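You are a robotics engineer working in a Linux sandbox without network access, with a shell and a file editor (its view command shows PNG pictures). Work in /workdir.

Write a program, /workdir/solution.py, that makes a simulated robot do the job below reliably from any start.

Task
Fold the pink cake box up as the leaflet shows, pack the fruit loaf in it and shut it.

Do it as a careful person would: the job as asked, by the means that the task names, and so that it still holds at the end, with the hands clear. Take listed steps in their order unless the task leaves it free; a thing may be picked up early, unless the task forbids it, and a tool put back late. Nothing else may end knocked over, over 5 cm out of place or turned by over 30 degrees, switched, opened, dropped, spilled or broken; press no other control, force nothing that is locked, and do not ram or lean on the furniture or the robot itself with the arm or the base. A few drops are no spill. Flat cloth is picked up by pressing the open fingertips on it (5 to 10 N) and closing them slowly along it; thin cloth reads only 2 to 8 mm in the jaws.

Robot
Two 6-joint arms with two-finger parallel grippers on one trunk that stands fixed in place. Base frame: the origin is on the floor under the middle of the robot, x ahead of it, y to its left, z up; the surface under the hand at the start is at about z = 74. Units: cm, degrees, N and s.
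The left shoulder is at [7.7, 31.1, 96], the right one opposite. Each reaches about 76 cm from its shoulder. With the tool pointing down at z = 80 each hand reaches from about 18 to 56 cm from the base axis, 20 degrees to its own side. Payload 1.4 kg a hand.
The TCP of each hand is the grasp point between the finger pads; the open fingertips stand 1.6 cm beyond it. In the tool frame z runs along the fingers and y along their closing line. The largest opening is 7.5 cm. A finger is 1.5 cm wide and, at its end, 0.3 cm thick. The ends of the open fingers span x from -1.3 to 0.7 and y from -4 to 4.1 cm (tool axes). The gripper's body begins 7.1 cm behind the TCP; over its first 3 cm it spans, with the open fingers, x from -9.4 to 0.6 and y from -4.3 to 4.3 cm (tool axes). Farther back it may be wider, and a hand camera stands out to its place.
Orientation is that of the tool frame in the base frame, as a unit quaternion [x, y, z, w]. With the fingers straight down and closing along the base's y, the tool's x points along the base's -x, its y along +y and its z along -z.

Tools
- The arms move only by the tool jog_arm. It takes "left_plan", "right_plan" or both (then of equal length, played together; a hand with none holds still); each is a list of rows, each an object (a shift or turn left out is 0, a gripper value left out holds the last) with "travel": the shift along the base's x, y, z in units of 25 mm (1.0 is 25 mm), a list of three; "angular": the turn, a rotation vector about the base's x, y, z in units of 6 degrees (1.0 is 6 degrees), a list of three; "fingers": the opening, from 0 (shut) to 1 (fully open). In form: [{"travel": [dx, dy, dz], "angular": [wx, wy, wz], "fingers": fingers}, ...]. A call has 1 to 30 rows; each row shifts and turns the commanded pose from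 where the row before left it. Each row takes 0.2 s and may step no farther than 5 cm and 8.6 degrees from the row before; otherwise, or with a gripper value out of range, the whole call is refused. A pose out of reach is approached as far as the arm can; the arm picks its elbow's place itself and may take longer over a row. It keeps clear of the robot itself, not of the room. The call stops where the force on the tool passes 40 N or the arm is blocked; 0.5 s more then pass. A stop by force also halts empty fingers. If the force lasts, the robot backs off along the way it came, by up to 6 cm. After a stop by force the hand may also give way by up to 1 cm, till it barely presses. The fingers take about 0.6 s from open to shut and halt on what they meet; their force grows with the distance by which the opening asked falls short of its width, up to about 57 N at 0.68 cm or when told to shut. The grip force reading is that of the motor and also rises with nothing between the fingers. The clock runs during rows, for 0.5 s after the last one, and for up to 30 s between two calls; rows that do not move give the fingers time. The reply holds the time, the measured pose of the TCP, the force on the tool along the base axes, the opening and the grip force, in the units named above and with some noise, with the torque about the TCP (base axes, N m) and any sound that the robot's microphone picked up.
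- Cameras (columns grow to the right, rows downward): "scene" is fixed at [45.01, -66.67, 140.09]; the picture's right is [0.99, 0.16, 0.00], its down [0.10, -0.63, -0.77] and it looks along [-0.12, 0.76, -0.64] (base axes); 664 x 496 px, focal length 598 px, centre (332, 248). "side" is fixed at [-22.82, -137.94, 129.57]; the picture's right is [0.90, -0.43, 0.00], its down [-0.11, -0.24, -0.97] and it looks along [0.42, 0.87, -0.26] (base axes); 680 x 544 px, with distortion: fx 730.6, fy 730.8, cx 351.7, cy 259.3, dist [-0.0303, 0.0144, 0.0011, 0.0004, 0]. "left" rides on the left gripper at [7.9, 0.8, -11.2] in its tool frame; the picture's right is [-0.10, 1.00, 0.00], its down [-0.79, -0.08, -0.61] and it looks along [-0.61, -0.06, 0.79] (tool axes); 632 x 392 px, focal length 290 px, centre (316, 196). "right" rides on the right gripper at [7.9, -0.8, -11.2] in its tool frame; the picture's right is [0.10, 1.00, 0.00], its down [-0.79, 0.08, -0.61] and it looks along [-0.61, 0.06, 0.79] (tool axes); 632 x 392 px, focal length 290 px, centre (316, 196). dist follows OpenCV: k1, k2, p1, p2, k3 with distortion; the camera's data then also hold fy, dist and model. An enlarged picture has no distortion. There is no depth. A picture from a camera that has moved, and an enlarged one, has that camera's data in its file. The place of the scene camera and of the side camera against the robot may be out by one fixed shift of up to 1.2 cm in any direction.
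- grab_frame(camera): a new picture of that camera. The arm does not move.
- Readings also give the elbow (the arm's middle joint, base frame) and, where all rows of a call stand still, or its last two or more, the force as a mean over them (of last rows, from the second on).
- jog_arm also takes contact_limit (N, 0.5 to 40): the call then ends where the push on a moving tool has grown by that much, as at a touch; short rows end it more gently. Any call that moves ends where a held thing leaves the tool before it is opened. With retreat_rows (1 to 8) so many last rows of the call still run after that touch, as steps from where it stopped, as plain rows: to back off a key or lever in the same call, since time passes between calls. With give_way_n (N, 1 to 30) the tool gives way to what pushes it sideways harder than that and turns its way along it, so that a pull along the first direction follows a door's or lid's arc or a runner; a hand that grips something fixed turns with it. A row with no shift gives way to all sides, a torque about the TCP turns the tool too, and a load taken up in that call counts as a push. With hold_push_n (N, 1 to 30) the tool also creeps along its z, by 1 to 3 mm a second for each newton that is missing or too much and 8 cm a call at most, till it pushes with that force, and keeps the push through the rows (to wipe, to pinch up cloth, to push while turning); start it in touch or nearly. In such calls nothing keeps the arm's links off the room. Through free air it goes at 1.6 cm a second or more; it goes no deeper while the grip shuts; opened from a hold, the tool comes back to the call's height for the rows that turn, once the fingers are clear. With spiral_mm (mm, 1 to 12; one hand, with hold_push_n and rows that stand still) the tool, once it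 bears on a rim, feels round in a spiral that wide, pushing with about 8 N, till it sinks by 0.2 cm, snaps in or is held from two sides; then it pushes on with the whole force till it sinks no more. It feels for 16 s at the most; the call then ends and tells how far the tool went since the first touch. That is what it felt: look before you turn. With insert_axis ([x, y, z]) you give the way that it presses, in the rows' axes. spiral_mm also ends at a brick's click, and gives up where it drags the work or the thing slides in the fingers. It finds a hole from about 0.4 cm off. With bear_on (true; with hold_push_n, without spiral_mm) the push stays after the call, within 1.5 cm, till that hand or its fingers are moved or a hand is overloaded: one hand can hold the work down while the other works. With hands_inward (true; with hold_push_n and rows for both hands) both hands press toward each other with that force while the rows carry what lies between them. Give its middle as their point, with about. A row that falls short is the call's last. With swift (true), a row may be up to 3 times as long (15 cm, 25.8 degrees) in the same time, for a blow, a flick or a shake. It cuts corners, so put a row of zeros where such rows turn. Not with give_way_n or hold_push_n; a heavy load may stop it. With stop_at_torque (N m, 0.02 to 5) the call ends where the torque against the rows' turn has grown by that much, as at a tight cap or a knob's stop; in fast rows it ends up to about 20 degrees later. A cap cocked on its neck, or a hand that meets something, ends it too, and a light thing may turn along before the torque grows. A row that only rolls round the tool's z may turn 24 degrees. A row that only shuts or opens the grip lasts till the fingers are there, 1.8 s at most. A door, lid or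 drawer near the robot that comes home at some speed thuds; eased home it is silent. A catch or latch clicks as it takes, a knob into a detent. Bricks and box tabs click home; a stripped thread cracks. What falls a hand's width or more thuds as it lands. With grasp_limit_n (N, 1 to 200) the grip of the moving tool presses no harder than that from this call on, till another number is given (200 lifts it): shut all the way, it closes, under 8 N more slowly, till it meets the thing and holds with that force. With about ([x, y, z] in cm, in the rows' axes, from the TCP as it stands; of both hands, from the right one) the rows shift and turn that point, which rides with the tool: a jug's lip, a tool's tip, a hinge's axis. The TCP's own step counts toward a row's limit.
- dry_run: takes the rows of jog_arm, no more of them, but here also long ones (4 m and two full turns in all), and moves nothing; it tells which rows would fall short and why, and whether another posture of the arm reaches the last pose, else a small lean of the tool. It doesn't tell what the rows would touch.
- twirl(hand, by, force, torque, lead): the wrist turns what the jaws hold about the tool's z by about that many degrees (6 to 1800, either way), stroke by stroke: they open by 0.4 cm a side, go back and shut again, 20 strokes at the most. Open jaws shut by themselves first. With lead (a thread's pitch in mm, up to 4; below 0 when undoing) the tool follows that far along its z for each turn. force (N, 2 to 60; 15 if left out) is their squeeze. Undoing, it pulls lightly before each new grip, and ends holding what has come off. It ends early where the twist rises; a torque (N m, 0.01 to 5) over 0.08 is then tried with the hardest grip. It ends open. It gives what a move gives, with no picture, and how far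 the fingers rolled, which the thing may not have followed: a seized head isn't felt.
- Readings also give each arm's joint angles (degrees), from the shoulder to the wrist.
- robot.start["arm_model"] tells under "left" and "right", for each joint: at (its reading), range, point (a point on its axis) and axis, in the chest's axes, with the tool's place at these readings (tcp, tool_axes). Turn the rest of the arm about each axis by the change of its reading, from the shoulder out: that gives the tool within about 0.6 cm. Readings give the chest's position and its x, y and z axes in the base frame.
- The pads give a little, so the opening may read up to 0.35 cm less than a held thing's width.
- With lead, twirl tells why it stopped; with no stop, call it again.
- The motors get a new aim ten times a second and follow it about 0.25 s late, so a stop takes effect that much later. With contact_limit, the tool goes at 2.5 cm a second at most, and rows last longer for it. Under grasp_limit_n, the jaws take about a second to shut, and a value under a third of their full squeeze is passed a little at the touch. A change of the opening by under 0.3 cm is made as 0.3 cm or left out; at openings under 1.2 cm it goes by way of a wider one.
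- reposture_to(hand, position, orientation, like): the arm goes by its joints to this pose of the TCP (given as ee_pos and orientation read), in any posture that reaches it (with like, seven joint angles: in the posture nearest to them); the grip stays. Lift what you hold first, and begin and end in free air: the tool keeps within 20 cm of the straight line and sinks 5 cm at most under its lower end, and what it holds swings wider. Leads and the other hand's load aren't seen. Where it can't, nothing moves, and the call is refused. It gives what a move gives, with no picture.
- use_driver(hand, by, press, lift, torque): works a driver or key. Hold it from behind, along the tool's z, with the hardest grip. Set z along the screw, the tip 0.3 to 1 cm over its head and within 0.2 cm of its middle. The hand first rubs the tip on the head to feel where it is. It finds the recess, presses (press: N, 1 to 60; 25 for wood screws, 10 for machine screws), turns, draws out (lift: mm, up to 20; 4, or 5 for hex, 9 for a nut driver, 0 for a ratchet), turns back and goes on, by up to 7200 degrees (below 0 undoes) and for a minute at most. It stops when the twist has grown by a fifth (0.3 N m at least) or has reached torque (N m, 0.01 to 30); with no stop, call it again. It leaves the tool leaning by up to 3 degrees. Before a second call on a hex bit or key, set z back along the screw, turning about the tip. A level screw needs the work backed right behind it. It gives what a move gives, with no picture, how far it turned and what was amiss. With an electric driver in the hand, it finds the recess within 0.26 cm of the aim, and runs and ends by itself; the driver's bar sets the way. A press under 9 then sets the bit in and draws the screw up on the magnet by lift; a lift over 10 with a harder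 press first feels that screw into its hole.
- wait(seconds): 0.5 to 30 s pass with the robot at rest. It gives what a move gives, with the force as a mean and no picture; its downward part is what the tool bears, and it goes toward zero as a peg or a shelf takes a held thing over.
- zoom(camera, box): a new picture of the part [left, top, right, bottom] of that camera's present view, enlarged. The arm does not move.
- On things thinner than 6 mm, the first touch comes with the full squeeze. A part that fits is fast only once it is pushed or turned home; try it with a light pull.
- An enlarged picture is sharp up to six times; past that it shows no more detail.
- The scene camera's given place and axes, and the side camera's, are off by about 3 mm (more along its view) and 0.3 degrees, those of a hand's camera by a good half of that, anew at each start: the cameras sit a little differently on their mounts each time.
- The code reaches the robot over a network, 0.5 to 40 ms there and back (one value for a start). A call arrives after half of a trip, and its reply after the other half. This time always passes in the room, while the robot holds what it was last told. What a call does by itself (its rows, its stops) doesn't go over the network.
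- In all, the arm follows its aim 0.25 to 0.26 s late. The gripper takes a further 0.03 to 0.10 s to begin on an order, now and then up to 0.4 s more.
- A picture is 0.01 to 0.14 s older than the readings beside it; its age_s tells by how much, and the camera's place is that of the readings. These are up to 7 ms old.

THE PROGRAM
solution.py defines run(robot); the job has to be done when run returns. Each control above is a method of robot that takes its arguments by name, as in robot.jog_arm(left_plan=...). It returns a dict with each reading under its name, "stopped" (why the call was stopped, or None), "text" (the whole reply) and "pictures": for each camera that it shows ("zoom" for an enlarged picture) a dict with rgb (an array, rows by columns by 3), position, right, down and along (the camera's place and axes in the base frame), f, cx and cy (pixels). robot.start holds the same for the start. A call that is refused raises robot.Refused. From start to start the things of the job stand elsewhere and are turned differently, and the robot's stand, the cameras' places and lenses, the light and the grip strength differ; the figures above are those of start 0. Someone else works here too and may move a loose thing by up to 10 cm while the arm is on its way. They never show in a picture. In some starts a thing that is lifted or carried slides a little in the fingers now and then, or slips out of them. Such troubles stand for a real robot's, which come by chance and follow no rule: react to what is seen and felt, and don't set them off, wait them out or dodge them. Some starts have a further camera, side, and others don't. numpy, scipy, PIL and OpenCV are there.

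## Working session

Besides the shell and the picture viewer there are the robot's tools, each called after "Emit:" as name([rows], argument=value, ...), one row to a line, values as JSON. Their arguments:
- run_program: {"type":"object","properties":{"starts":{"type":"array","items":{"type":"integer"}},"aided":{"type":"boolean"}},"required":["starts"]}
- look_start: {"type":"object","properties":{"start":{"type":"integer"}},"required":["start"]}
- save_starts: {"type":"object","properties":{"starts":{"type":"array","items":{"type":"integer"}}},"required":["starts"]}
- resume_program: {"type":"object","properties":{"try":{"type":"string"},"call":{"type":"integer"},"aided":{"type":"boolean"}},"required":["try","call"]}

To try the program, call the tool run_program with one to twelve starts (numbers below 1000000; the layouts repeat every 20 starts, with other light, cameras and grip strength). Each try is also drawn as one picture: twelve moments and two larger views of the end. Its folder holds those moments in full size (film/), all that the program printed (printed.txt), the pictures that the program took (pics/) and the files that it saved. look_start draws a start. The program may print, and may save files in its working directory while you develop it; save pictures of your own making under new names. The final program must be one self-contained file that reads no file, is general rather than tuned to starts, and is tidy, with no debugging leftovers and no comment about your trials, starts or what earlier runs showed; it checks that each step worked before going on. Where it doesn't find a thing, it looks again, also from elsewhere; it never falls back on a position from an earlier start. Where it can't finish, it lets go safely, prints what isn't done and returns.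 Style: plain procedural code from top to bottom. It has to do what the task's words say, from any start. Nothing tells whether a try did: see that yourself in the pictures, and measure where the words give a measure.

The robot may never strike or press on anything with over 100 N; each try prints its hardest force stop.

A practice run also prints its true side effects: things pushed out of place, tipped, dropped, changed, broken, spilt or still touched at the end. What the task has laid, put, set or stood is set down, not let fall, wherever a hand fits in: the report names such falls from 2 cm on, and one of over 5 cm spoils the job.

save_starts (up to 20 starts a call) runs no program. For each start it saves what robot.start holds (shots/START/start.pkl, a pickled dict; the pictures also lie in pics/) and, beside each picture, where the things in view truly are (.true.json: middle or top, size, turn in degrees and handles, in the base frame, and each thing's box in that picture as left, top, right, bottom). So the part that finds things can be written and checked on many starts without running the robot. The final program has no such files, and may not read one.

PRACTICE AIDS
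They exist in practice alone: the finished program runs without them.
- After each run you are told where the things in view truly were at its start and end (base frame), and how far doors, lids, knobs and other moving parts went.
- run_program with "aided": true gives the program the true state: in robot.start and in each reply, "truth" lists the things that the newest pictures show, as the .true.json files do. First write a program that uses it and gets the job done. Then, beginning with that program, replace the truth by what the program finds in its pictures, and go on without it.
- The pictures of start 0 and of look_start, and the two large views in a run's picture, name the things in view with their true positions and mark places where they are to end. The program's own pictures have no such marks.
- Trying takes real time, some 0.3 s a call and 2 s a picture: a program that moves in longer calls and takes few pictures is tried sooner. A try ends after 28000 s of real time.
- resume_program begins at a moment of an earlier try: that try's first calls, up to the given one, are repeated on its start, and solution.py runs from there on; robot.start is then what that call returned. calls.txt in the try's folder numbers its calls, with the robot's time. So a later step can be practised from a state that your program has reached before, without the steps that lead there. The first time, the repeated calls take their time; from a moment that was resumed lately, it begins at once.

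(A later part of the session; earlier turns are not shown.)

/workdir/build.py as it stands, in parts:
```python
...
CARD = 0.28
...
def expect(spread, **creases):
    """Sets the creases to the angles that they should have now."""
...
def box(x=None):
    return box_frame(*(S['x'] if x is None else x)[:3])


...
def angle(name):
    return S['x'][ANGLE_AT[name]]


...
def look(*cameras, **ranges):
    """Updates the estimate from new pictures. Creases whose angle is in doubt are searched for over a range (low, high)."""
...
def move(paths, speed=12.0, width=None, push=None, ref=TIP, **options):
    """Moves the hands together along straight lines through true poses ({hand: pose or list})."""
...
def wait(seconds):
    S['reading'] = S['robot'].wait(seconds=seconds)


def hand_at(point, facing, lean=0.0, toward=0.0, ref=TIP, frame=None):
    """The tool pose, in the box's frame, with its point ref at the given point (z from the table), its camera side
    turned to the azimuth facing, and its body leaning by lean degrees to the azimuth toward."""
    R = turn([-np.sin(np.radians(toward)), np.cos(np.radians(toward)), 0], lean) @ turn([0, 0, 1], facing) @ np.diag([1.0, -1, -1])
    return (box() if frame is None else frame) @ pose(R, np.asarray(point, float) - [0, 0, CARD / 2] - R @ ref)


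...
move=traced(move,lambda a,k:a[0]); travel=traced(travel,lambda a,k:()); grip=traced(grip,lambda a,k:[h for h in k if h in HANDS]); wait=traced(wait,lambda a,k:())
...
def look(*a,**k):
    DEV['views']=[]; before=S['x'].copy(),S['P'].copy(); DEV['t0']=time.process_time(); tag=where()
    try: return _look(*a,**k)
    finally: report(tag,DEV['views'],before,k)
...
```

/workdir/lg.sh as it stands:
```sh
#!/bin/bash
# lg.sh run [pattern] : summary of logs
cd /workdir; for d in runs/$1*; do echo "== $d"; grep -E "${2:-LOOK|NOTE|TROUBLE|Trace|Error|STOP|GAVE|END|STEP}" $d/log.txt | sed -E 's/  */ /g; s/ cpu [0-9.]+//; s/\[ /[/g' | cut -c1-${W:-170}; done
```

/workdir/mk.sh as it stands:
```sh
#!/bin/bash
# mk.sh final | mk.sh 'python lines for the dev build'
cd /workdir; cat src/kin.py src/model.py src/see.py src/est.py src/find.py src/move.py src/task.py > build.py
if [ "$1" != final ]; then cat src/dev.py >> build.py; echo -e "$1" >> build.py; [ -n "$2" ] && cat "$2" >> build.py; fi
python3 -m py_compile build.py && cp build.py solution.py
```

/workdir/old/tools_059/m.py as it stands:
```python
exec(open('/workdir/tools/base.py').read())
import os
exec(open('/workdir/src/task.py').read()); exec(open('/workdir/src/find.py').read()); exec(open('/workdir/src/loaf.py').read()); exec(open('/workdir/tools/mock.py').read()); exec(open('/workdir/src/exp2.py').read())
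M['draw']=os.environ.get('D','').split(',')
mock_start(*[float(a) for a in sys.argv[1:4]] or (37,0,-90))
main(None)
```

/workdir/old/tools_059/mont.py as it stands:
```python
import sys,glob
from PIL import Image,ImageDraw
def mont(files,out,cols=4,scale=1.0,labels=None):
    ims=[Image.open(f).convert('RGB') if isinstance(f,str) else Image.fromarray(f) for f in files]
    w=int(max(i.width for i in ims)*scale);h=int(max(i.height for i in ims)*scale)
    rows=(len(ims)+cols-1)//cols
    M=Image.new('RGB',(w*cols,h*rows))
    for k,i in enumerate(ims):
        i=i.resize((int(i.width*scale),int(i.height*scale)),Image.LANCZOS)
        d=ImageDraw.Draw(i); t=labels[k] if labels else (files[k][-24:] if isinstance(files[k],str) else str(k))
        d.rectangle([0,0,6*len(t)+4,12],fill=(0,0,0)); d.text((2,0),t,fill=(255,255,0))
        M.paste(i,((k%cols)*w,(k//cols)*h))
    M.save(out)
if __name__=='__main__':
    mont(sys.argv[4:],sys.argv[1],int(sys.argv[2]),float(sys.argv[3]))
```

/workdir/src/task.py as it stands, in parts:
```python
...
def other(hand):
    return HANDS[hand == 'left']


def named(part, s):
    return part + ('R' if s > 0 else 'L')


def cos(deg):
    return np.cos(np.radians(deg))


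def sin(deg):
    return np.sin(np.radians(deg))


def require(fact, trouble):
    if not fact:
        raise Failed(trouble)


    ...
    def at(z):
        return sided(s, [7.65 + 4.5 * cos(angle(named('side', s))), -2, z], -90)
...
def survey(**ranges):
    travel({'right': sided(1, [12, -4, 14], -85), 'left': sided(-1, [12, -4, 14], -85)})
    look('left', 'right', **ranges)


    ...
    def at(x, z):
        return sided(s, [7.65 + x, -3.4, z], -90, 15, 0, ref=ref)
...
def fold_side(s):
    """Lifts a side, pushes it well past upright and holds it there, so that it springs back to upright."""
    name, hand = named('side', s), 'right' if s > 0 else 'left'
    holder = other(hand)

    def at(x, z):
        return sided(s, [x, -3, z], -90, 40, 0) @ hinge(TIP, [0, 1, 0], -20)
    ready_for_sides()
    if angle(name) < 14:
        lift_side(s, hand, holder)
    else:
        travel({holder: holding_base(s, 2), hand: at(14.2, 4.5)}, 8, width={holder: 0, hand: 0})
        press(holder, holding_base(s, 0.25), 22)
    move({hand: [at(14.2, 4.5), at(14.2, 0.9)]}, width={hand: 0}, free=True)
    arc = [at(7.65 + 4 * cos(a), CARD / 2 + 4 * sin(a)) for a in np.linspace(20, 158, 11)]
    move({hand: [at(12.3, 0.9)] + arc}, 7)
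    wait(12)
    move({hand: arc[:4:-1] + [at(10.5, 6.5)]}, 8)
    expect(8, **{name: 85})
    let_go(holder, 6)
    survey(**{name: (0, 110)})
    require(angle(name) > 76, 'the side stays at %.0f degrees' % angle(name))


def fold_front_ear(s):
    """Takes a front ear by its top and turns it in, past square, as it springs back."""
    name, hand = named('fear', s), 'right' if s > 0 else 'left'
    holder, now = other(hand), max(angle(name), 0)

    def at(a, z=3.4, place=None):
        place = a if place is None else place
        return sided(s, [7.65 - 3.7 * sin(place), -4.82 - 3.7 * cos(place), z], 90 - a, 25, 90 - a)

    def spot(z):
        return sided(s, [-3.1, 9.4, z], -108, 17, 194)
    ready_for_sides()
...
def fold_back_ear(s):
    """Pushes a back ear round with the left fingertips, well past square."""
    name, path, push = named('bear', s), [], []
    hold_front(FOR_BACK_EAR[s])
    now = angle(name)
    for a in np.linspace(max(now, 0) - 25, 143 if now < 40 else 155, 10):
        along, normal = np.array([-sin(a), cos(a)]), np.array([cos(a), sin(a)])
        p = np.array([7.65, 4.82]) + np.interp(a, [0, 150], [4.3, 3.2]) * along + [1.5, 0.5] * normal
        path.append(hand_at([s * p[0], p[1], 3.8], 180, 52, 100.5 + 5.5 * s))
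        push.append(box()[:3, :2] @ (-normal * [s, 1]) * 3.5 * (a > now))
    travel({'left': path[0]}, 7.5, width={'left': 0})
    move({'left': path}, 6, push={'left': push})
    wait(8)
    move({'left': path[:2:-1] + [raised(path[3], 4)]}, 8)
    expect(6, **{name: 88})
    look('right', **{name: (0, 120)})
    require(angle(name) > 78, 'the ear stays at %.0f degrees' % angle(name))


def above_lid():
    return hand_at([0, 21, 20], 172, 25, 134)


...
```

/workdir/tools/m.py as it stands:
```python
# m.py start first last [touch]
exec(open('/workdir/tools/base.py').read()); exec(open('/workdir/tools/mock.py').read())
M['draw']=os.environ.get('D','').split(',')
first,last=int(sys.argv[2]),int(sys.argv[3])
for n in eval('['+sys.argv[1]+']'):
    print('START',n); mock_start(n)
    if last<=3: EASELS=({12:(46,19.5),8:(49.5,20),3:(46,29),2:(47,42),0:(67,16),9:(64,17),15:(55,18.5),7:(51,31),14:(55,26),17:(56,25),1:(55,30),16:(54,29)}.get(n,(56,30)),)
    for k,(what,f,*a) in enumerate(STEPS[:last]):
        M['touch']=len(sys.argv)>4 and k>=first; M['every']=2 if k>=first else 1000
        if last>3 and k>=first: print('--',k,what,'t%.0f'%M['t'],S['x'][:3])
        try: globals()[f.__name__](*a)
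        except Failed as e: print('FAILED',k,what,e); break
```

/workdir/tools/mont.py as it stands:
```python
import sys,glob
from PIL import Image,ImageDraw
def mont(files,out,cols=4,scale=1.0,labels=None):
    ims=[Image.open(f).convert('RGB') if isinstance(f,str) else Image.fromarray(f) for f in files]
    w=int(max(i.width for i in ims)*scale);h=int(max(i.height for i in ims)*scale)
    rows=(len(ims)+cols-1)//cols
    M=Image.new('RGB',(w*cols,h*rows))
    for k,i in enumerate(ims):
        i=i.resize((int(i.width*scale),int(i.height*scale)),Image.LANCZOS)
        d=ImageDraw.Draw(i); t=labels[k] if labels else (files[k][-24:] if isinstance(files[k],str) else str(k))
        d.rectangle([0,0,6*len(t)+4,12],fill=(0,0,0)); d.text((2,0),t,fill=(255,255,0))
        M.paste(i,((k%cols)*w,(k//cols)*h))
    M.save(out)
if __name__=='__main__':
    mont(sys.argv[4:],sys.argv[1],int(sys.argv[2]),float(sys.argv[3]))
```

```bash
cd /workdir && ./lg.sh 067 'TROUBLE|Trace|Error|NOTE'; sed -n '/STEP 3/,$p' runs/067_start3/log.txt | cut -c1-190
```

```text
== runs/067_start0
 NOTE 186 stopped in row 4 (right hand): the held thing left the tool; the commanded pose is now the measured one
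 NOTE 191 stopped in row 4 (right hand): the held thing left the tool; the commanded pose is now the measured one
 NOTE 194 stopped in row 2 (right hand): the held thing left the tool; the commanded pose is now the measured one
 NOTE 224 stopped in row 2 (right hand): the held thing left the tool; the commanded pose is now the measured one
 NOTE 233 heard: click, click
TROUBLE fold_wing (-1,) the wing stays at 0 degrees #309
== runs/067_start12
 NOTE 192 stopped in row 4 (right hand): the held thing left the tool; the commanded pose is now the measured one
 NOTE 195 stopped in row 2 (right hand): the held thing left the tool; the commanded pose is now the measured one
 NOTE 197 stopped in row 2 (right hand): the held thing left the tool; the commanded pose is now the measured one
 NOTE 206 heard: click, click
TROUBLE fold_wing (-1,) the wing stays at 0 degrees #278
== runs/067_start3
 NOTE 180 stopped in row 1 (right hand): the held thing left the tool; the commanded pose is now the measured one
 NOTE 182 stopped in row 2 (right hand): the held thing left the tool; the commanded pose is now the measured one
 NOTE 184 stopped in row 2 (right hand): the held thing left the tool; the commanded pose is now the measured one
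 NOTE 193 heard: click, click
TROUBLE fold_wing (-1,) the wing stays at 0 degrees #265
== runs/067_start7
 NOTE 166 stopped in row 4 (right hand): the held thing left the tool; the commanded pose is now the measured one
 NOTE 169 stopped in row 1 (right hand): the held thing left the tool; the commanded pose is now the measured one
 NOTE 171 stopped in row 2 (right hand): the held thing left the tool; the commanded pose is now the measured one
 NOTE 172 stopped in row 1 (right hand): the held thing left the tool; the commanded pose is now the measured one
 NOTE 187 stopped in row 2 (right hand): the held thing left the tool; the commanded pose is now the measured one
 NOTE 196 heard: click, click
TROUBLE fold_wing (-1,) the wing stays at 0 degrees #266
STEP 3 fold the right side up #45 t72
 t lift_side:1017 #48 t78 
LOOK 18 lift_side:1018 #50 agree 245/245 234/237 err [ 0.4 -0.3 -0.8]  cpu 0.2
 m lift_side:1019 #51 t80 | l tip [-3.1 -2.9 2. ] off [-0.3 0.1 -0. ] F [0. -0. 3.] w 0.00 | r tip [11.9 -3.9 2.1] off [0.2 -0.5 -0.4] F [-0. 2. 2.] w 3.95
 m press:875 #52 t81 | l tip [-3.1 -2.9 0.9] off [-0.3 0.1 0. ] F [1. 0. 3.] w 0.00
 m press:876 #53 t84 | l tip [-3.6 -3.4 -0.2] off [-0.8 -0.4 -0.4] F [0. -0. 23.] w 0.00
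 m lift_side:1022 #54 t85 | r tip [11.8 -3.7 0.6] off [0.1 -0.3 0.1] F [1. 1. 10.] w 3.95
 m lift_side:1023 #55 t87 | r tip [10.3 -3.4 0.9] off [-0.7 -0. 0.4] F [19. -6. 7.] w 4.09 | l tip [-3. -3.1 0. ] off [-0.2 -0.1 -0.2] F [-11. -3. 24.] w 0.00
 m lift_side:1029 #56 t92 sideR 90 | r tip [5.4 -3.4 6.5] off [-3. -0. 1.3] F [3. -1. 2.] w 3.99
 m lift_side:1030 #57 t93 sideR 46 | r tip [10.4 -3.5 6.1] off [-0.6 -0.1 0.3] F [-2. 4. -2.] w 3.95 | l tip [-3.6 -3.4 -0.2] off [-0.8 -0.4 -0.5] F [2. 4. 24.] w 0.00
 m fold_side:1046 #58 t95 | r tip [14.4 -3.3 0.8] off [0.2 -0.3 -0.1] F [-0. -0. 3.] w 0.00
 m fold_side:1048 #59 t99 bearR -18 fearR -18 sideR 144 | r tip [5.1 -3.2 2.3] off [1.2 -0.2 0.7] F [17. -7. 19.] w 0.00
 w fold_side:1049 #60 t111 bearR -68 fearR -68 sideR 158
 m fold_side:1050 #61 t114 bearR -36 fearR -36 sideR 93 | r tip [10.4 -2.6 7. ] off [-0.1 0.4 0.5] F [-3. 3. -3.] w 0.00
 m let_go:881 #62 t117 | l tip [-3. -2.6 6.2] off [-0.2 0.4 -0.1] F [1. 0. -2.] w 0.00
 t survey:996 #64 t121 
LOOK 20 survey:997 #66 agree 166/199 210/217 err [ 0.3 -0.2 -0.5] bearR -0/-36 fearR -0/-36 cpu 0.8
STEP 4 fold the left side up #66 t121
 t lift_side:1017 #69 t126 
LOOK 22 lift_side:1018 #71 agree 186/218 154/179 err [ 0.2 -0.2 -0.5] bearR -0/-36 fearR -0/-36 cpu 0.2
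 m lift_side:1019 #72 t127 | r tip [2.6 -2.9 2.2] off [-0.2 0.1 0.2] F [-0. 1. 2.] w 0.00 | l tip [-11.6 -3.5 2.4] off [0.1 -0.1 -0.1] F [-0. 0. 2.] w 3.99
 m press:875 #73 t128 | r tip [2.6 -3. 1. ] off [-0.2 0. 0.2] F [0. 1. 2.] w 0.00
 m press:876 #74 t130 | r tip [3.1 -3.4 0.1] off [0.3 -0.4 -0.2] F [0. 2. 24.] w 0.00
 m lift_side:1022 #75 t132 | l tip [-11.7 -3.5 0.5] off [-0.1 -0.1 -0. ] F [-1. 1. 10.] w 3.99
 m lift_side:1023 #76 t134 | l tip [-10.4 -3.4 0.8] off [0.6 0. 0.3] F [-18. -6. 5.] w 4.13 | r tip [2.7 -3. 0.3] off [-0.1 -0. 0.1] F [10. -2. 23.] w 0.00
 m lift_side:1029 #77 t139 sideL 90 | l tip [-5.7 -3.1 6.3] off [2.8 0.3 1.1] F [-2. -0. 2.] w 4.03
 m lift_side:1030 #78 t140 sideL 46 | l tip [-10.4 -3.6 5.9] off [0.7 -0.2 0.1] F [2. 5. -2.] w 3.99 | r tip [3.3 -3.3 0. ] off [0.5 -0.3 -0.2] F [-1. 0. 26.] w 0.00
 m fold_side:1046 #79 t143 | l tip [-14.2 -2.8 0.8] off [0. 0.2 -0.1] F [0. -3. 2.] w 0.00
 m fold_side:1048 #80 t146 bearL -18 fearL -18 sideL 144 | l tip [-5.1 -2.7 2.3] off [-1.1 0.3 0.7] F [-14. -8. 16.] w 0.00
 w fold_side:1049 #81 t158 bearL -56 fearL -56 sideL 154
 m fold_side:1050 #82 t161 bearL -28 fearL -28 sideL 91 | l tip [-10.4 -2.7 6.7] off [0.1 0.3 0.2] F [2. -1. -4.] w 0.00
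 m let_go:881 #83 t164 | box [38.8 -0.3 -92. ] | r tip [2.9 -2.9 6.1] off [0.1 0.1 -0.1] F [-0. 0. -2.] w 0.00
 t survey:996 #85 t168 
LOOK 24 survey:997 #87 agree 150/190 146/180 err [ 0.3 -0.4  0.1] bearL -0/-28 bearR -0/-36 fearL -0/-28 fearR -0/-36 cpu 0.8
STEP 5 turn the right front ear in #87 t168
 t fold_front_ear:1070 #90 t176 
LOOK 26 fold_front_ear:1071 #92 agree 107/127 83/130 err [ 0.2 -0.4  0.2] bearL -0/-28 bearR -0/-36 fearL -0/-28 fearR -0/-36 cpu 0.2
 m fold_front_ear:1072 #93 t178 | l tip [-2.9 9.5 2.4] off [0.2 0.1 0.4] F [-1. -1. 2.] w 0.00 | r tip [7.8 -8.5 6.9] off [0.1 0. -0.1] F [0. -0. 2.] w 7.49
 m press:875 #94 t179 | l tip [-2.9 9.5 1.2] off [0.2 0.1 0.4] F [0. -0. 3.] w 0.00
 m press:876 #95 t180 | l tip [-3.3 9.2 -0. ] off [-0.2 -0.2 -0.3] F [2. 0. 19.] w 0.00
 m fold_front_ear:1074 #96 t182 | r tip [7.7 -8.6 3.4] off [0.1 -0.1 -0. ] F [1. 0. 2.] w 7.49
 m fold_front_ear:1075 #97 t183 fearR -10 sideR 100 | box [38.8 -0.4 -91. ] | r tip [6.9 -10.7 3.3] off [1.5 -2.9 -0.1] F [3. -7. 2.] w 1.47
 g pinch_card:869 #98 t185 back 2 fearR 33 sideR 88 | box [39. -0.7 -89. ] | r tip [4.8 -9.7 3.8] off [-0.7 -1.9 0.4] F [-1. -5. 4.] w 0.21
 m fold_front_ear:1077 #99 t190 back -0 fearR 143 sideR 82 | box [38.1 0.5 -96. ] | r tip [3.4 -0.4 3.6] off [-2.4 1.2 0.2] F [-1. 2. -6.] w 0.21
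 w fold_front_ear:1078 #100 t198 fearR 146 | box [38. 0.7 -97. ]
 m fold_front_ear:1079 #101 t201 fearR 89 sideR 84 | box [38.8 -0.7 -90. ] | r tip [1.8 -4.7 3.8] off [-2.1 0.1 0.4] F [-2. -2. -2.] w 0.21
 g fold_front_ear:1080 #102 t202 fearR 86 | r tip [3.2 -5.4 3.3] off [-0.8 -0.6 -0.1] F [2. -3. 0.] w 1.99
 m fold_front_ear:1082 #103 t204 fearR 84 | r tip [3.3 -5.5 8.1] off [-0.6 -0.6 0.1] F [0. -1. -3.] w 1.99
 m let_go:881 #104 t206 | l tip [-3. 9.4 6. ] off [0.1 -0. -0.2] F [-1. -1. -2.] w 0.00
 t fold_front_ear:1084 #106 t209 
 t survey:996 #108 t213 
LOOK 28 survey:997 #110 agree 149/192 132/177 err [ 0.3 -0.5 -0.5] bearL -0/-28 bearR -0/-36 fearL -0/-28 sideR 93/84 cpu 0.9
STEP 6 turn the left front ear in #110 t213
 t fold_front_ear:1070 #113 t221 
LOOK 30 fold_front_ear:1071 #115 agree 84/128 117/139 err [ 0.3 -0.5 -0.4] bearL -0/-28 bearR -0/-36 fearL -0/-28 sideR 93/84 cpu 0.2
 m fold_front_ear:1072 #116 t223 | r tip [3. 9.6 2.4] off [-0.1 0.2 0.4] F [0. 1. 2.] w 0.00 | l tip [-7.9 -8.4 6.7] off [-0.2 0.1 -0.3] F [0. -0. 2.] w 7.49
 m press:875 #117 t224 | r tip [3. 9.5 1.1] off [-0.1 0.1 0.3] F [0. 0. 2.] w 0.00
 m press:876 #118 t226 | r tip [3.3 9.4 0.2] off [0.2 -0. -0.1] F [-2. 1. 20.] w 0.00
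 m fold_front_ear:1074 #119 t227 | l tip [-7.9 -8.5 3.1] off [-0.2 -0. -0.3] F [-0. -1. 4.] w 7.49
 m fold_front_ear:1075 #120 t228 fearL 15 sideL 94 | l tip [-6. -8.6 3.3] off [-0.6 -0.8 -0.1] F [-3. -5. 1.] w 1.47
 g pinch_card:869 #121 t230 fearL 36 sideL 90 | l tip [-5.4 -8.1 3.4] off [0.1 -0.3 0. ] F [-4. -2. 2.] w 0.21
 m fold_front_ear:1077 #122 t235 fearL 149 | l tip [-5.7 -1.8 3.2] off [0.1 -0.1 -0.2] F [-5. -4. 1.] w 0.21
 w fold_front_ear:1078 #123 t243 
 m fold_front_ear:1079 #124 t246 fearL 90 | l tip [-3.8 -5. 3.3] off [0.2 -0.2 -0.1] F [-3. -4. 0.] w 0.21
 g fold_front_ear:1080 #125 t248 | l tip [-3.6 -4.9 3.4] off [0.3 -0.1 -0. ] F [-3. -4. 0.] w 1.99
 m fold_front_ear:1082 #126 t249 | l tip [-3.5 -4.6 8.5] off [0.4 0.3 0.5] F [-0. -1. -3.] w 1.99
 m let_go:881 #127 t252 | r tip [3.1 9.2 5.7] off [0. -0.2 -0.6] F [1. -1. -3.] w 0.00
 t fold_front_ear:1084 #129 t254 
 t survey:996 #131 t258 
LOOK 32 survey:997 #133 agree 133/186 132/152 err [ 0.3 -0.2  0.4] bearL -0/-28 bearR -0/-36 sideR 93/84 cpu 0.9
STEP 7 fold and lock the front wall #133 t258
 t carry_by_side:958 #136 t263 
LOOK 34 carry_by_side:959 #137 agree 106/125 err [ 0.3 -0.1  0.4] bearL -0/-28 bearR -0/-36 sideR 93/84 cpu 0.1
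 m carry_by_side:960 #138 t265 | r tip [7.5 -2.1 3.8] off [0. -0.1 -0. ] F [0. 1. 2.] w 3.01
 g pinch_card:869 #139 t267 sideR 90 | box [38.7 -0.4 -90. ] | r tip [7.5 -2. 3.7] off [0. -0. -0.1] F [-0. -0. 5.] w 0.21
 m slide_held:946 #140 t271 | box [37.3 -4.7 0. ] | r tip [6.2 6. 3.8] off [0. 0.2 0. ] F [6. -6. 0.] w 0.21
 g carry_by_side:963 #144 t276 | box [37. -4.9 0. ] | r tip [7.4 -2.2 3.9] off [-0. -0.2 0.1] F [2. 0. 0.] w 3.01
 m carry_by_side:964 #145 t278 | r tip [7.2 -2.2 8.8] off [-0.2 -0.2 -0.2] F [-0. -1. -3.] w 3.01
LOOK 35 carry_by_side:965 #146 agree 122/142 err [-0.2 -0.4 -0.3] bearL -0/-28 bearR -0/-36 cpu 0.1
 t crease_front:1109 #149 t284 
LOOK 36 crease_front:1110 #150 agree 173/208 err [ 0.1 -0.3 -0.1] bearL -0/-28 bearR -0/-36 cpu 0.1
 m crease_front:1111 #151 t285 | r tip [-4.5 -5. 2.6] off [-0.3 -0.2 -0.2] F [0. 2. 2.] w 3.01
 g pinch_card:869 #152 t287 | r tip [-4.4 -5. 2.6] off [-0.2 -0.2 -0.2] F [0. 1. 6.] w 0.21
 m crease_front:1114 #153 t290 fearL 87 fearR 86 front 54 sideR 88 | box [36.9 -7.2 1. ] tilt 54 | r tip [-4.4 -7.5 1.5] off [-0.2 -0.2 -0.5] F [-3. 2. 9.] w 0.21
 w crease_front:1115 #154 t295 tilt 55
 m crease_front:1116 #155 t297 front 28 | box [37.5 -4.5 2. ] | r tip [-4. -4.6 2.9] off [0.2 0.2 0.1] F [-3. -3. 1.] w 0.21
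 g crease_front:1117 #156 t299 | r tip [-3.9 -4.6 2.9] off [0.3 0.2 0.1] F [-0. 0. 0.] w 1.99
 m crease_front:1118 #157 t301 | r tip [-4.1 -4.7 10.2] off [0.1 0.2 0.2] F [0. 0. -4.] w 1.99
 t roll_front:1136 #160 t306 
LOOK 37 roll_front:1137 #162 agree 175/204 148/192 err [ 0.1 -0.6 -0. ] bearL -0/-28 bearR -0/-36 sideR 93/88 cpu 0.7
 m roll_front:1139 #163 t308 | l tip [-3. 3. 1.6] off [0. 0.1 0.1] F [1. -1. 2.] w 0.00 | r tip [-2.6 -17.1 2.4] off [0. -0.1 -0.1] F [-4. 0. 2.] w 0.00
 m press:875 #164 t309 | l tip [-3. 2.9 0.9] off [0. 0. 0.1] F [0. -1. 2.] w 0.00
 m press:876 #165 t311 | l tip [-3.5 3.5 -0.3] off [-0.5 0.6 -0.6] F [-1. -0. 23.] w 0.00
 m roll_front:1141 #166 t315 fearL 89 fearR 89 front 84 inner 4 top 5 | r tip [-2.6 -5.5 7.5] off [0. -0.5 -0. ] F [-1. -3. -2.] w 0.00
 m roll:1130 #167 t316 front 90 inner 12 top 20 | r tip [-2.6 -4.6 6.9] off [-0. 0.4 -0.4] F [1. -6. 4.] w 2.90
 m roll:1130 #168 t318 top 48 | r tip [-2.6 -4. 5.8] off [0. 0.5 -0.4] F [-4. -2. 5.] w 4.13
 m roll:1130 #169 t319 front 87 top 90 | r tip [-2.6 -4.2 3.9] off [0. -0. -1.1] F [-3. -0. 4.] w 4.79
 m roll:1130 #170 t321 inner 25 sideR 90 top 97 | r tip [-2.7 -4.5 3. ] off [-0.1 -0.5 -1. ] F [-4. -1. 8.] w 4.79
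 m let_go:881 #171 t323 inner 27 | l tip [-3. 3. 1.] off [-0. 0.1 -0.3] F [0. 1. -4.] w 0.00
 m roll_front:1145 #172 t325 inner 29 | l tip [-2.8 15.9 10.1] off [0.2 -0.1 0.1] F [-4. 3. -0.] w 0.00
 m roll:1130 #173 t327 inner 41 | box [37.5 -4.8 2. ] | r tip [-2.8 -4.3 2.5] off [-0.2 -0.4 -1.3] F [-4. -1. 6.] w 3.78
 m roll:1130 #174 t329 inner 51 | box [37.5 -5.3 2. ] | r tip [-2.8 -4.5 2.4] off [-0.2 -0.6 -1.1] F [-4. -3. 3.] w 2.69
 m roll:1130 #175 t331 inner 58 | r tip [-2.8 -4.4 2.3] off [-0.2 -0.4 -0.5] F [-4. -4. 2.] w 2.42
 m roll:1130 #176 t332 inner 55 | r tip [-2.8 -4.2 1.9] off [-0.2 -0.4 0.2] F [1. -0. 5.] w 2.90
 m roll:1130 #177 t334 inner 57 | r tip [-2.6 -4.1 0.9] off [-0. -0.4 0.1] F [1. 0. 6.] w 3.22
 m roll_front:1148 #178 t335 inner 63 | r tip [-2.4 -4.5 0.3] off [0.2 0.3 0. ] F [3. 4. 5.] w 2.87
 m lock_front:1155 #179 t336 inner 88 top 80 <88.9 79.9 88.1> | box [37.3 -5. 3. ] | r tip [-2.8 -4.6 1.2] off [-0.2 0.2 -0.1] F [-1. 0. -3.] w 2.03
  NOTE 180 stopped in row 1 (right hand): the held thing left the tool; the commanded pose is now the measured one
 g lock_front:1157 #181 t338 front 89 inner 100 top 73 <89.3 73.1 99.7> | r tip [-2.8 -4.5 1.2] off [-0.2 0.2 -0.1] F [-2. -1. -4.] w 1.57
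  NOTE 182 stopped in row 2 (right hand): the held thing left the tool; the commanded pose is now the measured one
 g lock_front:1157 #183 t341 inner 106 top 71 <89.6 70.6 105.6> | box [37.2 -4.6 3. ] | r tip [-2.8 -4.5 1.3] off [-0.2 0.2 -0. ] F [-1. -1. -3.] w 1.26
  NOTE 184 stopped in row 2 (right hand): the held thing left the tool; the commanded pose is now the measured one
 g lock_front:1157 #185 t343 inner 107 top 73 <89.9 72.8 107.4> | box [37.4 -4.4 2. ] | r tip [-2.7 -4.5 1.4] off [-0.1 0.3 0.1] F [-1. -0. -2.] w 0.94
 g lock_front:1157 #186 t344 <89.9 72.8 107.4> | r tip [-2.6 -4.4 1.4] off [-0. 0.3 0.1] F [0. 0. 0.] w 0.88
 g lock_front:1157 #187 t345 inner 102 top 77 <89.6 77.1 101.9> | r tip [-2.6 -4.4 1.5] off [-0. 0.4 0.2] F [1. 1. -2.] w 1.29
 g lock_front:1157 #188 t346 <89.6 77.2 101.9> | r tip [-2.6 -4.4 1.5] off [0. 0.4 0.2] F [1. -0. -3.] w 2.97
 m lock_front:1160 #189 t348 <89.6 77.2 101.9> | r tip [-2.6 -4.5 7.5] off [-0. 0.3 0. ] F [0. -0. -3.] w 2.97
 g lock_front:1161 #190 t349 <89.6 77.2 101.9> | r tip [-2.6 -4.5 7.7] off [-0. 0.3 0.2] F [-0. -1. -3.] w 0.00
LOOK 39 lock_front:1162 #191 agree 82/108 err [ 0.2 -0.2 -0.5] bearL -0/-28 bearR -0/-36 cpu 0.1
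 m press:875 #192 t351 | r tip [-2.7 -4.6 6.2] off [-0.1 0.1 -0.1] F [-4. -3. 1.] w 0.00
  NOTE 193 heard: click, click
 m press:876 #193 t353 inner 86 top 95 | r tip [-2.5 -4.6 5.3] off [0.1 0.2 -0.4] F [3. 0. 24.] w 0.00
 m lock_front:1164 #194 t355 <89.5 95.0 85.5> | r tip [-2.7 -4.6 7.4] off [-0.1 0.2 -0.1] F [-0. -1. -3.] w 3.01
STEP 8 turn the left back ear in #194 t355
 t hold_front:975 #196 t357 
LOOK 40 hold_front:976 #197 agree 83/104 err [ 0.1 -0.  -0.3] bearL -0/-28 bearR -0/-36 inner 91/86 top 89/95 cpu 0.1
 m hold_front:977 #198 t359 | r tip [-2.7 -4.6 3.6] off [-0.1 0.2 0.2] F [1. 0. 2.] w 3.01
 g hold_front:979 #200 t362 | box [37.5 -4. 2. ] | r tip [-2.6 -4.8 3.3] off [0. -0. -0.1] F [1. 0. 7.] w 0.88
 m slide_held:946 #201 t363 | box [40.7 -8.5 -2. ] | r tip [0.1 -9.4 3.4] off [-0.2 -0.1 -0. ] F [-5. -3. 1.] w 0.88
LOOK 41 hold_front:985 #205 agree 69/95 err [ 0.3 -0.3 -0. ] bearL -0/-28 bearR -0/-36 inner 91/86 top 89/95 cpu 0.1
 t fold_back_ear:1189 #208 t371 bearL -30
 m fold_back_ear:1190 #209 t375 bearL 148 | box [40.9 -8.8 -2. ] | l tip [-5.1 1.5 5.2] off [-0.6 -1. 1.4] F [3. 0. -0.] w 0.00
 w fold_back_ear:1191 #210 t384 
 m fold_back_ear:1192 #211 t387 bearL 88 | l tip [-6.6 8.5 7.6] off [0.2 -0. -0.2] F [-1. -1. -3.] w 0.00
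LOOK 42 fold_back_ear:1194 #212 agree 89/104 err [ 0.2 -0.1  0. ] bearR -0/-36 inner 91/86 top 89/95 cpu 0.5
STEP 9 turn the right back ear in #212 t387
 m slide_held:946 #213 t389 | box [35.8 -11.1 0. ] | r tip [-7.6 -7.4 3.4] off [-0.1 -0.3 0. ] F [4. 2. -2.] w 0.88
LOOK 43 hold_front:985 #215 agree 94/107 err [-0.1  0.   0.1] bearR -0/-36 inner 91/86 top 89/95 cpu 0.1
 t fold_back_ear:1189 #218 t394 bearR -45 | box [36. -10.8 0. ]
 m fold_back_ear:1190 #219 t398 bearR -36 | l tip [6.6 2.1 5.1] off [2.1 -0.4 1.3] F [-5. 4. 2.] w 0.00
 w fold_back_ear:1191 #220 t406 
 m fold_back_ear:1192 #221 t409 | l tip [7.1 8.8 7.5] off [0.3 0.3 -0.3] F [-1. -1. -3.] w 0.00
LOOK 44 fold_back_ear:1194 #222 agree 98/99 err [-0.  -0.   0.2] bearR 120/-36 inner 91/86 top 89/95 cpu 0.5
STEP 10 fold the back wall up #222 t409
 t raise_back:1213 #224 t413 
 m raise_back:1214 #225 t414 | l tip [-1.8 27.3 7.8] off [0.2 0.3 -0.2] F [-4. -2. 2.] w 0.00
 m raise_back:1215 #226 t417 | box [36.1 -12. 0. ] tilt 37 | r tip [-2.4 -7.3 2.7] off [0.3 -0.1 -0. ] F [-4. 0. 2.] w 0.88
 m raise_back:1217 #227 t422 back 86 lid 6 | box [35.8 -11.3 0. ] | r tip [-2.9 -5.5 3.4] off [-0.2 -0.4 -0. ] F [-4. -3. 1.] w 0.88 | l tip [-2.3 4.9 7.7] off [-0.3 0.9 -1.2] F [-3. 5. 2.] 
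 w raise_back:1218 #228 t431 
 m raise_back:1219 #229 t434 back 45 lid 1 | l tip [-1.9 23.1 8.2] off [0.1 -0.2 -0.2] F [-3. -1. 2.] w 0.00
 g raise_back:1220 #230 t436 top 93 | r tip [-2.7 -5.4 3.4] off [-0.1 -0.4 0. ] F [1. 0. 0.] w 2.97
 m raise_back:1221 #231 t438 | r tip [-2.2 -5. 8.1] off [0.4 -0.3 0.1] F [-1. -0. -2.] w 2.97
 t survey_lid:1203 #233 t442 
LOOK 45 survey_lid:1204 #235 agree 71/76 85/86 err [-0.  -0.  -0.2] bearR 120/-36 inner 91/86 top 89/93 cpu 0.7
STEP 11 fold the left wing in #235 t442
 t hold_front:975 #237 t444 
LOOK 47 hold_front:976 #238 agree 103/103 err [ 0.1 -0.1 -0.3] bearR 120/-36 inner 91/86 top 89/93 cpu 0.1
 m hold_front:977 #239 t446 | r tip [-2.6 -5. 3.3] off [-0. -0.2 -0.1] F [1. 1. 2.] w 2.97
 g hold_front:979 #241 t449 inner 87 | box [35.8 -10.8 -1. ] | r tip [-2.7 -4.7 3.4] off [-0.1 0.1 -0. ] F [-4. -1. 1.] w 0.88
 t hold_front:983 #243 t451 | box [35.8 -10.8 0. ]
 m slide_held:946 #244 t454 | box [48.3 -9.2 18. ] | r tip [11.5 -3.7 3.6] off [-0. 0.2 0.2] F [-8. -3. 0.] w 0.88
LOOK 48 hold_front:985 #248 agree 72/73 err [ 0.2 -0.4 -0.1] bearR 120/-36 inner 91/87 top 89/93 cpu 0.1
 t fold_wing:1237 #252 t469 | box [47.8 -9.6 18. ]
LOOK 49 fold_wing:1238 #254 agree 14/19 72/73 err [ 0.3 -0.2 -0.2] bearR 120/-36 inner 91/87 top 89/93 cpu 0.2
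 m fold_wing:1240 #255 t471 | l tip [-10.4 12.8 8.3] off [0.1 0.3 -0.2] F [-0. 4. 2.] w 5.00
 g pinch_card:869 #256 t473 wingL 11 | l tip [-10.3 12.6 8.5] off [0.2 0. -0. ] F [-1. 5. 1.] w 0.21
 m fold_wing:1242 #257 t479 back 42 flap -16 lid -1 wingL 154 | l tip [-4.3 12.5 8.7] off [-0.2 -0.1 0.2] F [-0. -1. 1.] w 0.21
 w fold_wing:1243 #258 t488 
 m fold_wing:1244 #259 t490 back 40 flap -6 lid 2 wingL 92 | box [47.8 -9.9 18. ] | l tip [-7.1 11.1 10.1] off [-0. -0.1 0.1] F [3. -4. 0.] w 0.21
 g fold_wing:1245 #260 t492 | l tip [-7. 11.3 10. ] off [0.1 0.1 -0. ] F [3. -4. -1.] w 3.01
 m fold_wing:1246 #261 t494 | l tip [-6.8 16.9 15.4] off [0.3 -0. 0.2] F [3. -3. 0.] w 3.01
 t survey_lid:1203 #263 t498 
LOOK 51 survey_lid:1204 #265 agree 87/110 82/82 err [ 0.3 -0.1 -0.3] bearR 120/-36 inner 91/87 top 89/93 wingL 0/92 cpu 1.2
TROUBLE fold_wing (-1,) the wing stays at 0 degrees #265
```

```bash
cd /workdir && python3 tools/mont.py v/a.png 2 1 runs/067_start3/s05[1-2]*.jpg runs/067_start3/s04[4-5]*.jpg runs/067_start7/*survey_lid*.jpg; for s in 0 7 12; do grep -A1 "fold_side:1048" runs/067_start$s/log.txt | cut -c1-150; done; cat src/see.py
```

```text
 m fold_side:1048 #72 t115 bearR -17 fearR -17 sideR 143 | r tip [5.2 -3.3 2.2] off [1.3 -0.3 0.5] F [16. -8. 17.] w 0.00
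 w fold_side:1049 #73 t128 bearR -53 fearR -53 sideR 153
--
 m fold_side:1048 #93 t162 bearL -15 fearL -15 sideL 143 | l tip [-5. -2.8 2.3] off [-1.1 0.2 0.7] F [-12. -7. 14.] w 0.00
 w fold_side:1049 #94 t175 bearL -31 fearL -31 sideL 148
 m fold_side:1048 #46 t71 bearR -15 fearR -15 sideR 143 | r tip [5.3 -3.1 2.2] off [1.4 -0.1 0.6] F [13. -8. 16.] w 0.00
 w fold_side:1049 #47 t84 bearR -32 fearR -32 sideR 148
--
 m fold_side:1048 #67 t118 bearL -17 fearL -17 sideL 143 | l tip [-5.1 -2.9 2.2] off [-1.2 0.1 0.6] F [-14. -7. 16.] w 0.00
 w fold_side:1049 #68 t131 bearL -46 fearL -46 sideL 151
 m fold_side:1048 #72 t111 bearR -17 fearR -17 sideR 143 | r tip [4.9 -2.7 2.3] off [1. 0.3 0.7] F [13. -7. 15.] w 0.00
 w fold_side:1049 #73 t124 bearR -44 fearR -44 sideR 151
--
 m fold_side:1048 #93 t158 bearL -17 fearL -18 sideL 144 | l tip [-5.3 -2.8 2.1] off [-1.4 0.2 0.5] F [-17. -7. 18.] w 0.00
 w fold_side:1049 #94 t171 bearL -68 fearL -68 sideL 158
def make_view(pic, C=None):
    """A picture with its colour maps: 'pink' is red minus green after white balance."""
    rgb = pic['rgb'].astype(np.float32)
    soft = cv2.GaussianBlur(rgb, (0, 0), 1.2) + 4
    a, b = np.log(soft[..., 0] / soft[..., 1]), np.log(soft[..., 2] / soft[..., 1])
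    grey = (soft[..., 1] > 60) & (a < 0.17)
    a0, b0 = (np.median(a[grey]), np.median(b[grey])) if grey.mean() > 0.03 else (0.05, -0.03)
    a, b = a - a0, b - b0
    pink = cv2.GaussianBlur(rgb[..., 0] * np.float32(np.exp(-a0)) - rgb[..., 1], (0, 0), 0.8)
    mask = (a > 0.15) & (b > -0.02) & (pink > 14)
    return {'pic': pic, 'C': camera_pose(pic) if C is None else C, 'pink': pink, 'mask': mask,
            'grey': cv2.GaussianBlur(rgb.mean(2), (0, 0), 0.8), 'crust': (a > 0.35) & (b < -0.2),
            'dark': soft.max(2) < 75, 'hidden': np.zeros(mask.shape, bool)}


def inside(poly, Q, margin):
    """Which points lie in a (nearly convex) outline, by at least the margin."""
    hull = cv2.convexHull(poly.astype(np.float32))[:, 0]
    e = np.roll(hull, -1, 0) - hull
    n = np.c_[e[:, 1], -e[:, 0]] / np.linalg.norm(e, axis=1)[:, None]
    return (Q @ n.T - (hull * n).sum(1)).max(-1) < -margin


def covered(F, eye, X, own, margin=-0.1):
    """Which points are hidden from the eye by another panel."""
    out = np.zeros(len(X), bool)
    for name, T in F.items():
        if name == own:
            continue
        e = (eye - T[:3, 3]) @ T[:3, :3]
        Q = (X - T[:3, 3]) @ T[:3, :3]
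        far = Q[:, 2] * np.sign(e[2]) < 0
        if far.any():
            t = e[2] / (e[2] - Q[far, 2])
            out[far] |= inside(PANELS[name]['poly'], e[:2] + t[:, None] * (Q[far, :2] - e[:2]), margin)
    return out


def visible_outline(view, F):
    """Outline points that the view should show: panel index, place on the panel, pixel, outward normal in the picture."""
    eye, (h, w) = view['C'][:3, 3], view['mask'].shape
    rows = []
    for k, (name, S) in enumerate(SAMPLES.items()):
        T = F[name]
        e = (eye - T[:3, 3]) @ T[:3, :3]
        L = np.c_[S[:, :2], np.full(len(S), np.sign(e[2]) * CARD / 2)]
        X = apply(T, L)
        keep = (S[:, 4] > 0) & (np.abs(e[2]) > 0.15 * np.linalg.norm(e - L, axis=1)) & ((X - eye) @ view['C'][:3, 2] > 3)
        keep[keep] = ~covered(F, eye, X[keep], name)
        L, X, N = L[keep], X[keep], np.c_[S[keep, 2:4], np.zeros(keep.sum())] @ T[:3, :3].T
        u = project(view['pic'], view['C'], X)
        t = project(view['pic'], view['C'], X + 0.05 * np.cross(T[:3, 2], N)) - u
        n = np.c_[t[:, 1], -t[:, 0]] / np.linalg.norm(t, axis=1)[:, None]
        n *= np.sign(((project(view['pic'], view['C'], X + 0.05 * N) - u) * n).sum(1))[:, None]
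        rows.append(np.c_[np.full(len(L), k), L, u, n])
    R = np.vstack(rows)
    R = R[(R[:, 4] > 3) & (R[:, 4] < w - 4) & (R[:, 5] > 3) & (R[:, 5] < h - 4)]
    return R[~view['hidden'][R[:, 5].astype(int), R[:, 4].astype(int)]]


def profiles(image, u, n, offsets, border=cv2.BORDER_REPLICATE):
    P = (u[:, None] + offsets[None, :, None] * n[:, None]).astype(np.float32)
    return cv2.remap(image, P[..., 0], P[..., 1], cv2.INTER_LINEAR, borderMode=border)


def match_outline(view, F, reach):
    """For each outline point the nearest place along its normal where the pink ends."""
    R = visible_outline(view, F)
    if not len(R):
        return R, np.zeros((0, 2)), np.zeros(0, bool)
    u, n = R[:, 4:6], R[:, 6:8]
    t = np.c_[-n[:, 1], n[:, 0]]
    d = np.arange(-reach - 3.0, reach + 3.01, 0.5)
    P = sum(profiles(view['pink'], u + s * t, n, d) for s in (-1.5, 0, 1.5)) / 3
    M = profiles(view['mask'].astype(np.float32), u, n, d)
    H = profiles(view['hidden'].astype(np.float32), u, n, d)
    drop = P[:, 3:-9] - P[:, 9:-3]
    edge = np.where((M[:, :-12] > 0.5) & (H[:, 6:-6] < 0.5) & (drop > 0.3 * P[:, 3:-9]) & (drop > 8), drop, 0)
    peak = np.zeros_like(edge)
    peak[:, 1:-1] = np.where((drop[:, 1:-1] >= drop[:, :-2]) & (drop[:, 1:-1] > drop[:, 2:]), edge[:, 1:-1], 0)
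    d = d[6:-6]
    j = np.argmax(np.minimum(peak, 25) / (1 + (2 * d / reach) ** 2), 1).clip(1, len(d) - 2)
    i = np.arange(len(R))
    l, c, r = drop[i, j - 1], drop[i, j], drop[i, j + 1]
    shift = d[j] + 0.25 * ((l - r) / np.minimum(l - 2 * c + r, -1e-3)).clip(-1, 1)
    return R, u + shift[:, None] * n, peak[i, j] > 0


def descends(name, root):
    return name is not None and (name == root or descends(PANELS[name]['parent'], root))


MOVED_BY = {n: np.array([descends(m, n) for m in PANELS]) for n in CREASES}


def render(view, F, shrink=1):
    h, w = view['mask'].shape
    out = np.zeros((h // shrink, w // shrink), np.uint8)
    for name, T in F.items():
        poly = PANELS[name]['poly']
        u = (project(view['pic'], view['C'], apply(T, np.c_[poly, np.zeros(len(poly))])) + 0.5) / shrink - 0.5
        cv2.fillPoly(out, [np.round(u.clip(-1e4, 1e4) * 8).astype(np.int32)], 1, shift=3)
    return out
```

View /workdir/v/a.png

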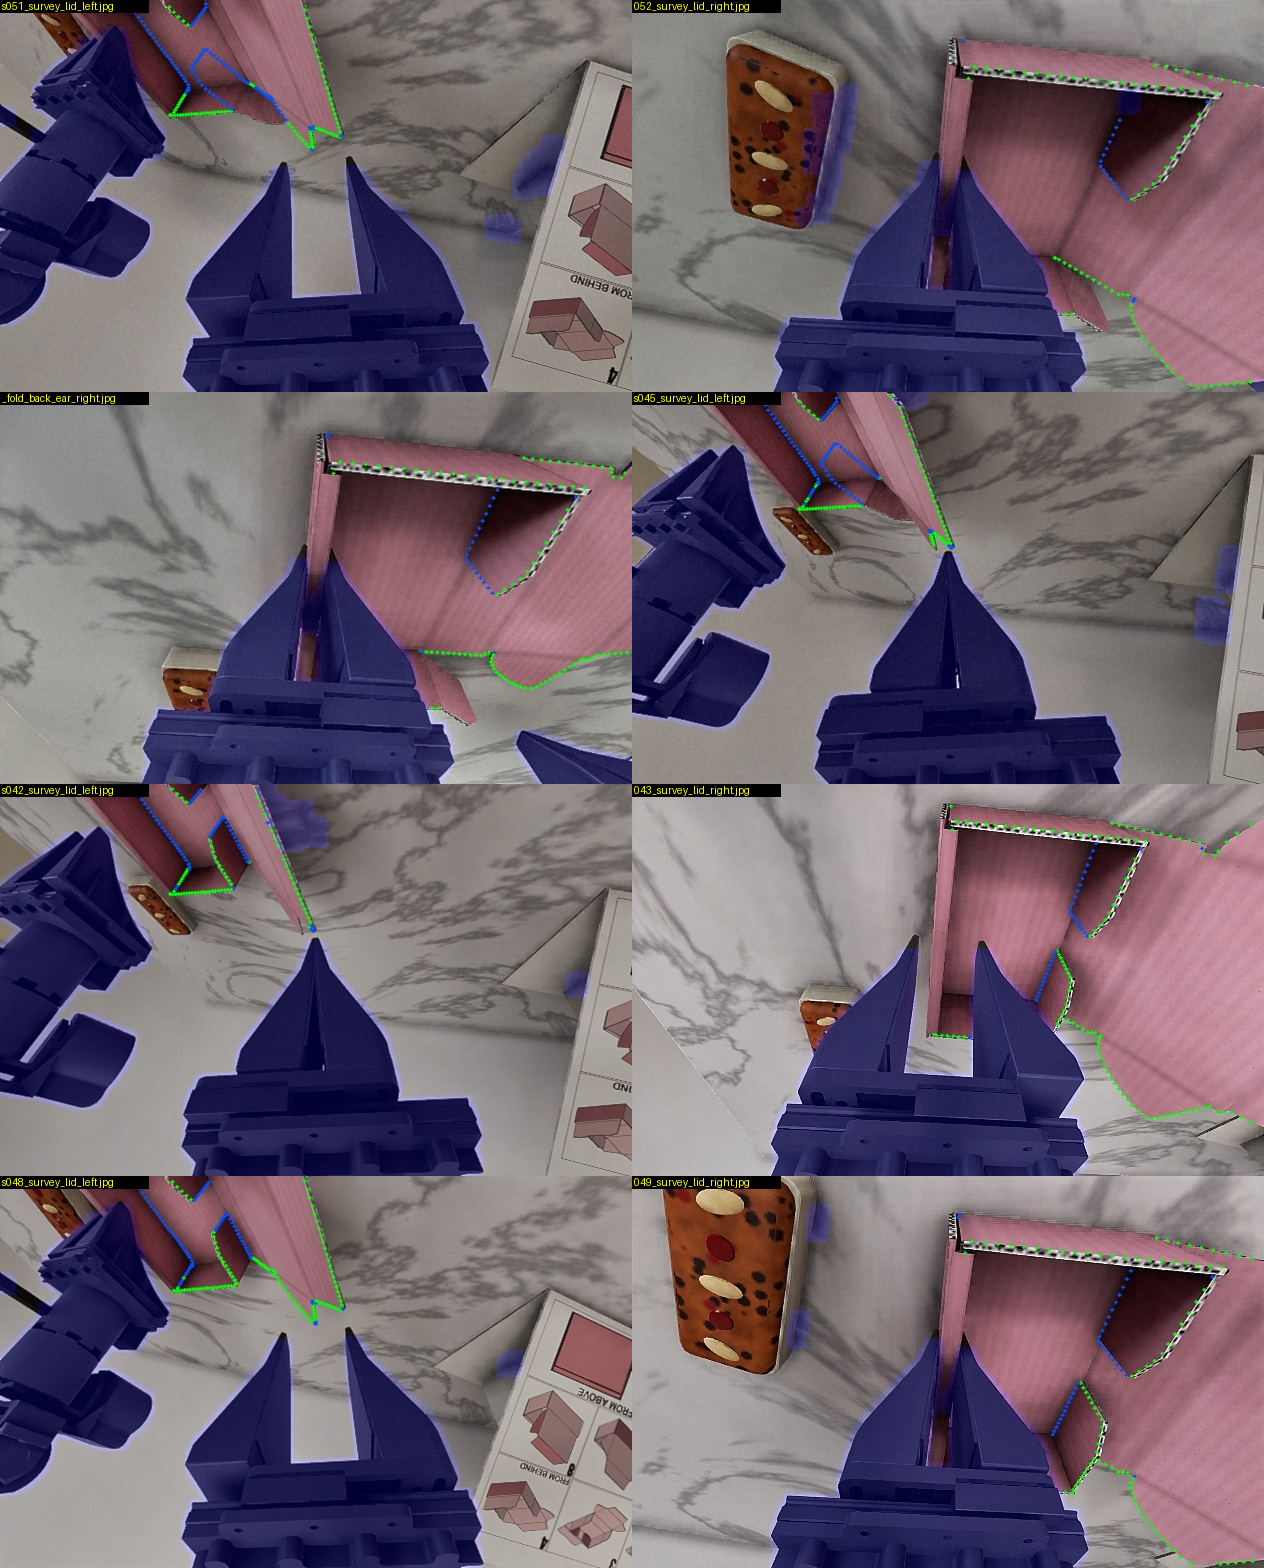

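```bash
cd /workdir && python3 - <<'E'
s=open('src/task.py').read()
s=s.replace("""    arc = [at(7.65 + 4 * cos(a), CARD / 2 + 4 * sin(a)) for a in np.linspace(20, 158, 11)]
    move({hand: [at(12.3, 0.9)] + arc}, 7)
    wait(12)
    move({hand: arc[:4:-1] + [at(10.5, 6.5)]}, 8)
    expect(8, **{name: 85})
""","""    turns = (11, 25, 45, 65, 85, 105, 122, 133, 139)
    arc = [at(7.65 + r * cos(a), CARD / 2 + r * sin(a)) for a, r in zip(turns, np.interp(turns, [85, 139], [4.1, 3.3]))]
    move({hand: arc}, 7, push={hand: [np.interp(a, [105, 139], [0, 10]) * box()[:3, :3] @ [-s * sin(a), 0, cos(a)] for a in turns]})
    wait(12)
    move({hand: arc[-2:3:-1] + [at(10.5, 6.5)]}, 8)
    expect(6, **{name: 85, named('fear', s): -6, named('bear', s): -6})
""")
s=s.replace("holder, now = other(hand), max(angle(name), 0)","holder, now = other(hand), angle(name)")
s=s.replace("np.linspace(max(now, 0) - 25, 143","np.linspace(now - 22, 143")
s=s.replace("""    look('right', **{name: (0, 120)})
    require(angle(name) > 78,""","""    look('left', 'right', **{name: (-40, 120)})
    require(78 < angle(name) < 112,""")
s=s.replace("""    survey(**{name: (0, 110)})
    require(angle(name) > 74""","""    survey(**{name: (-40, 110)})
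    require(angle(name) > 74""")
s=s.replace("return hand_at([0, 21, 20], 172, 25, 134)","return hand_at([-6, 14, 21], 180)")
open('src/task.py','w').write(s)
E
python3 tools/m.py 17 3 16 | sed -n '/-- 3/,$p'; ./mk.sh "DEV.update(retry=False,resume=67)"; grep STEP runs/067_start{0,7,12}/log.txt | grep -E "STEP (3|8|11) "
```

```text
-- 3 fold the right side up t29 [ 39.   -0.5 -90. ]
 lift_side:1029        t45 Chands 3.5 rail/f+1;  
-- 4 fold the left side up t74 [ 39.   -0.5 -90. ]
 lift_side:1017        t77 easel 1.8 lhand;  
 lift_side:1019        t79 easel 1.8 lhand;  
 press:875             t80 easel 1.8 lhand;  
 press:876             t82 easel 1.8 lhand;  
 lift_side:1022        t83 easel 1.8 lhand;  
 lift_side:1023        t85 easel 1.9 lhand;  
 lift_side:1029        t90 easel 2.3 lhand;  
 lift_side:1030        t91 easel 2.3 lhand;  
 fold_side:1046        t93 easel 1.1 lwrist;  
 survey:996            t118 easel 2.1 lhand;  
-- 5 turn the right front ear in t118 [ 39.   -0.5 -90. ]
-- 6 turn the left front ear in t157 [ 39.   -0.5 -90. ]
-- 7 fold and lock the front wall t196 [ 39.   -0.5 -90. ]
-- 8 turn the left back ear in t266 [37.5 -5.   0. ]
 slide_held:946        t271 easel 2.2 box;  
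-- 9 turn the right back ear in t291 [41. -9. -2.]
-- 10 fold the back wall up t311 [ 36. -11.   0.]
 survey_lid:1204       t340 limit 9.3 lj4;  
-- 11 fold the left wing in t340 [ 36. -11.   0.]
 hold_front:983        t346 limit 9.3 lj4;  
FAILED 11 fold the left wing in the left hand does not reach [38.5  1.5 96.6]
runs/067_start0/log.txt:STEP 3 fold the right side up #58 t89
runs/067_start0/log.txt:STEP 8 turn the left back ear in #234 t404
runs/067_start0/log.txt:STEP 11 fold the left wing in #277 t490
runs/067_start7/log.txt:STEP 3 fold the right side up #32 t44
runs/067_start7/log.txt:STEP 8 turn the left back ear in #197 t347
runs/067_start7/log.txt:STEP 11 fold the left wing in #236 t430
runs/067_start12/log.txt:STEP 3 fold the right side up #58 t85
runs/067_start12/log.txt:STEP 8 turn the left back ear in #207 t365
runs/067_start12/log.txt:STEP 11 fold the left wing in #248 t450
```

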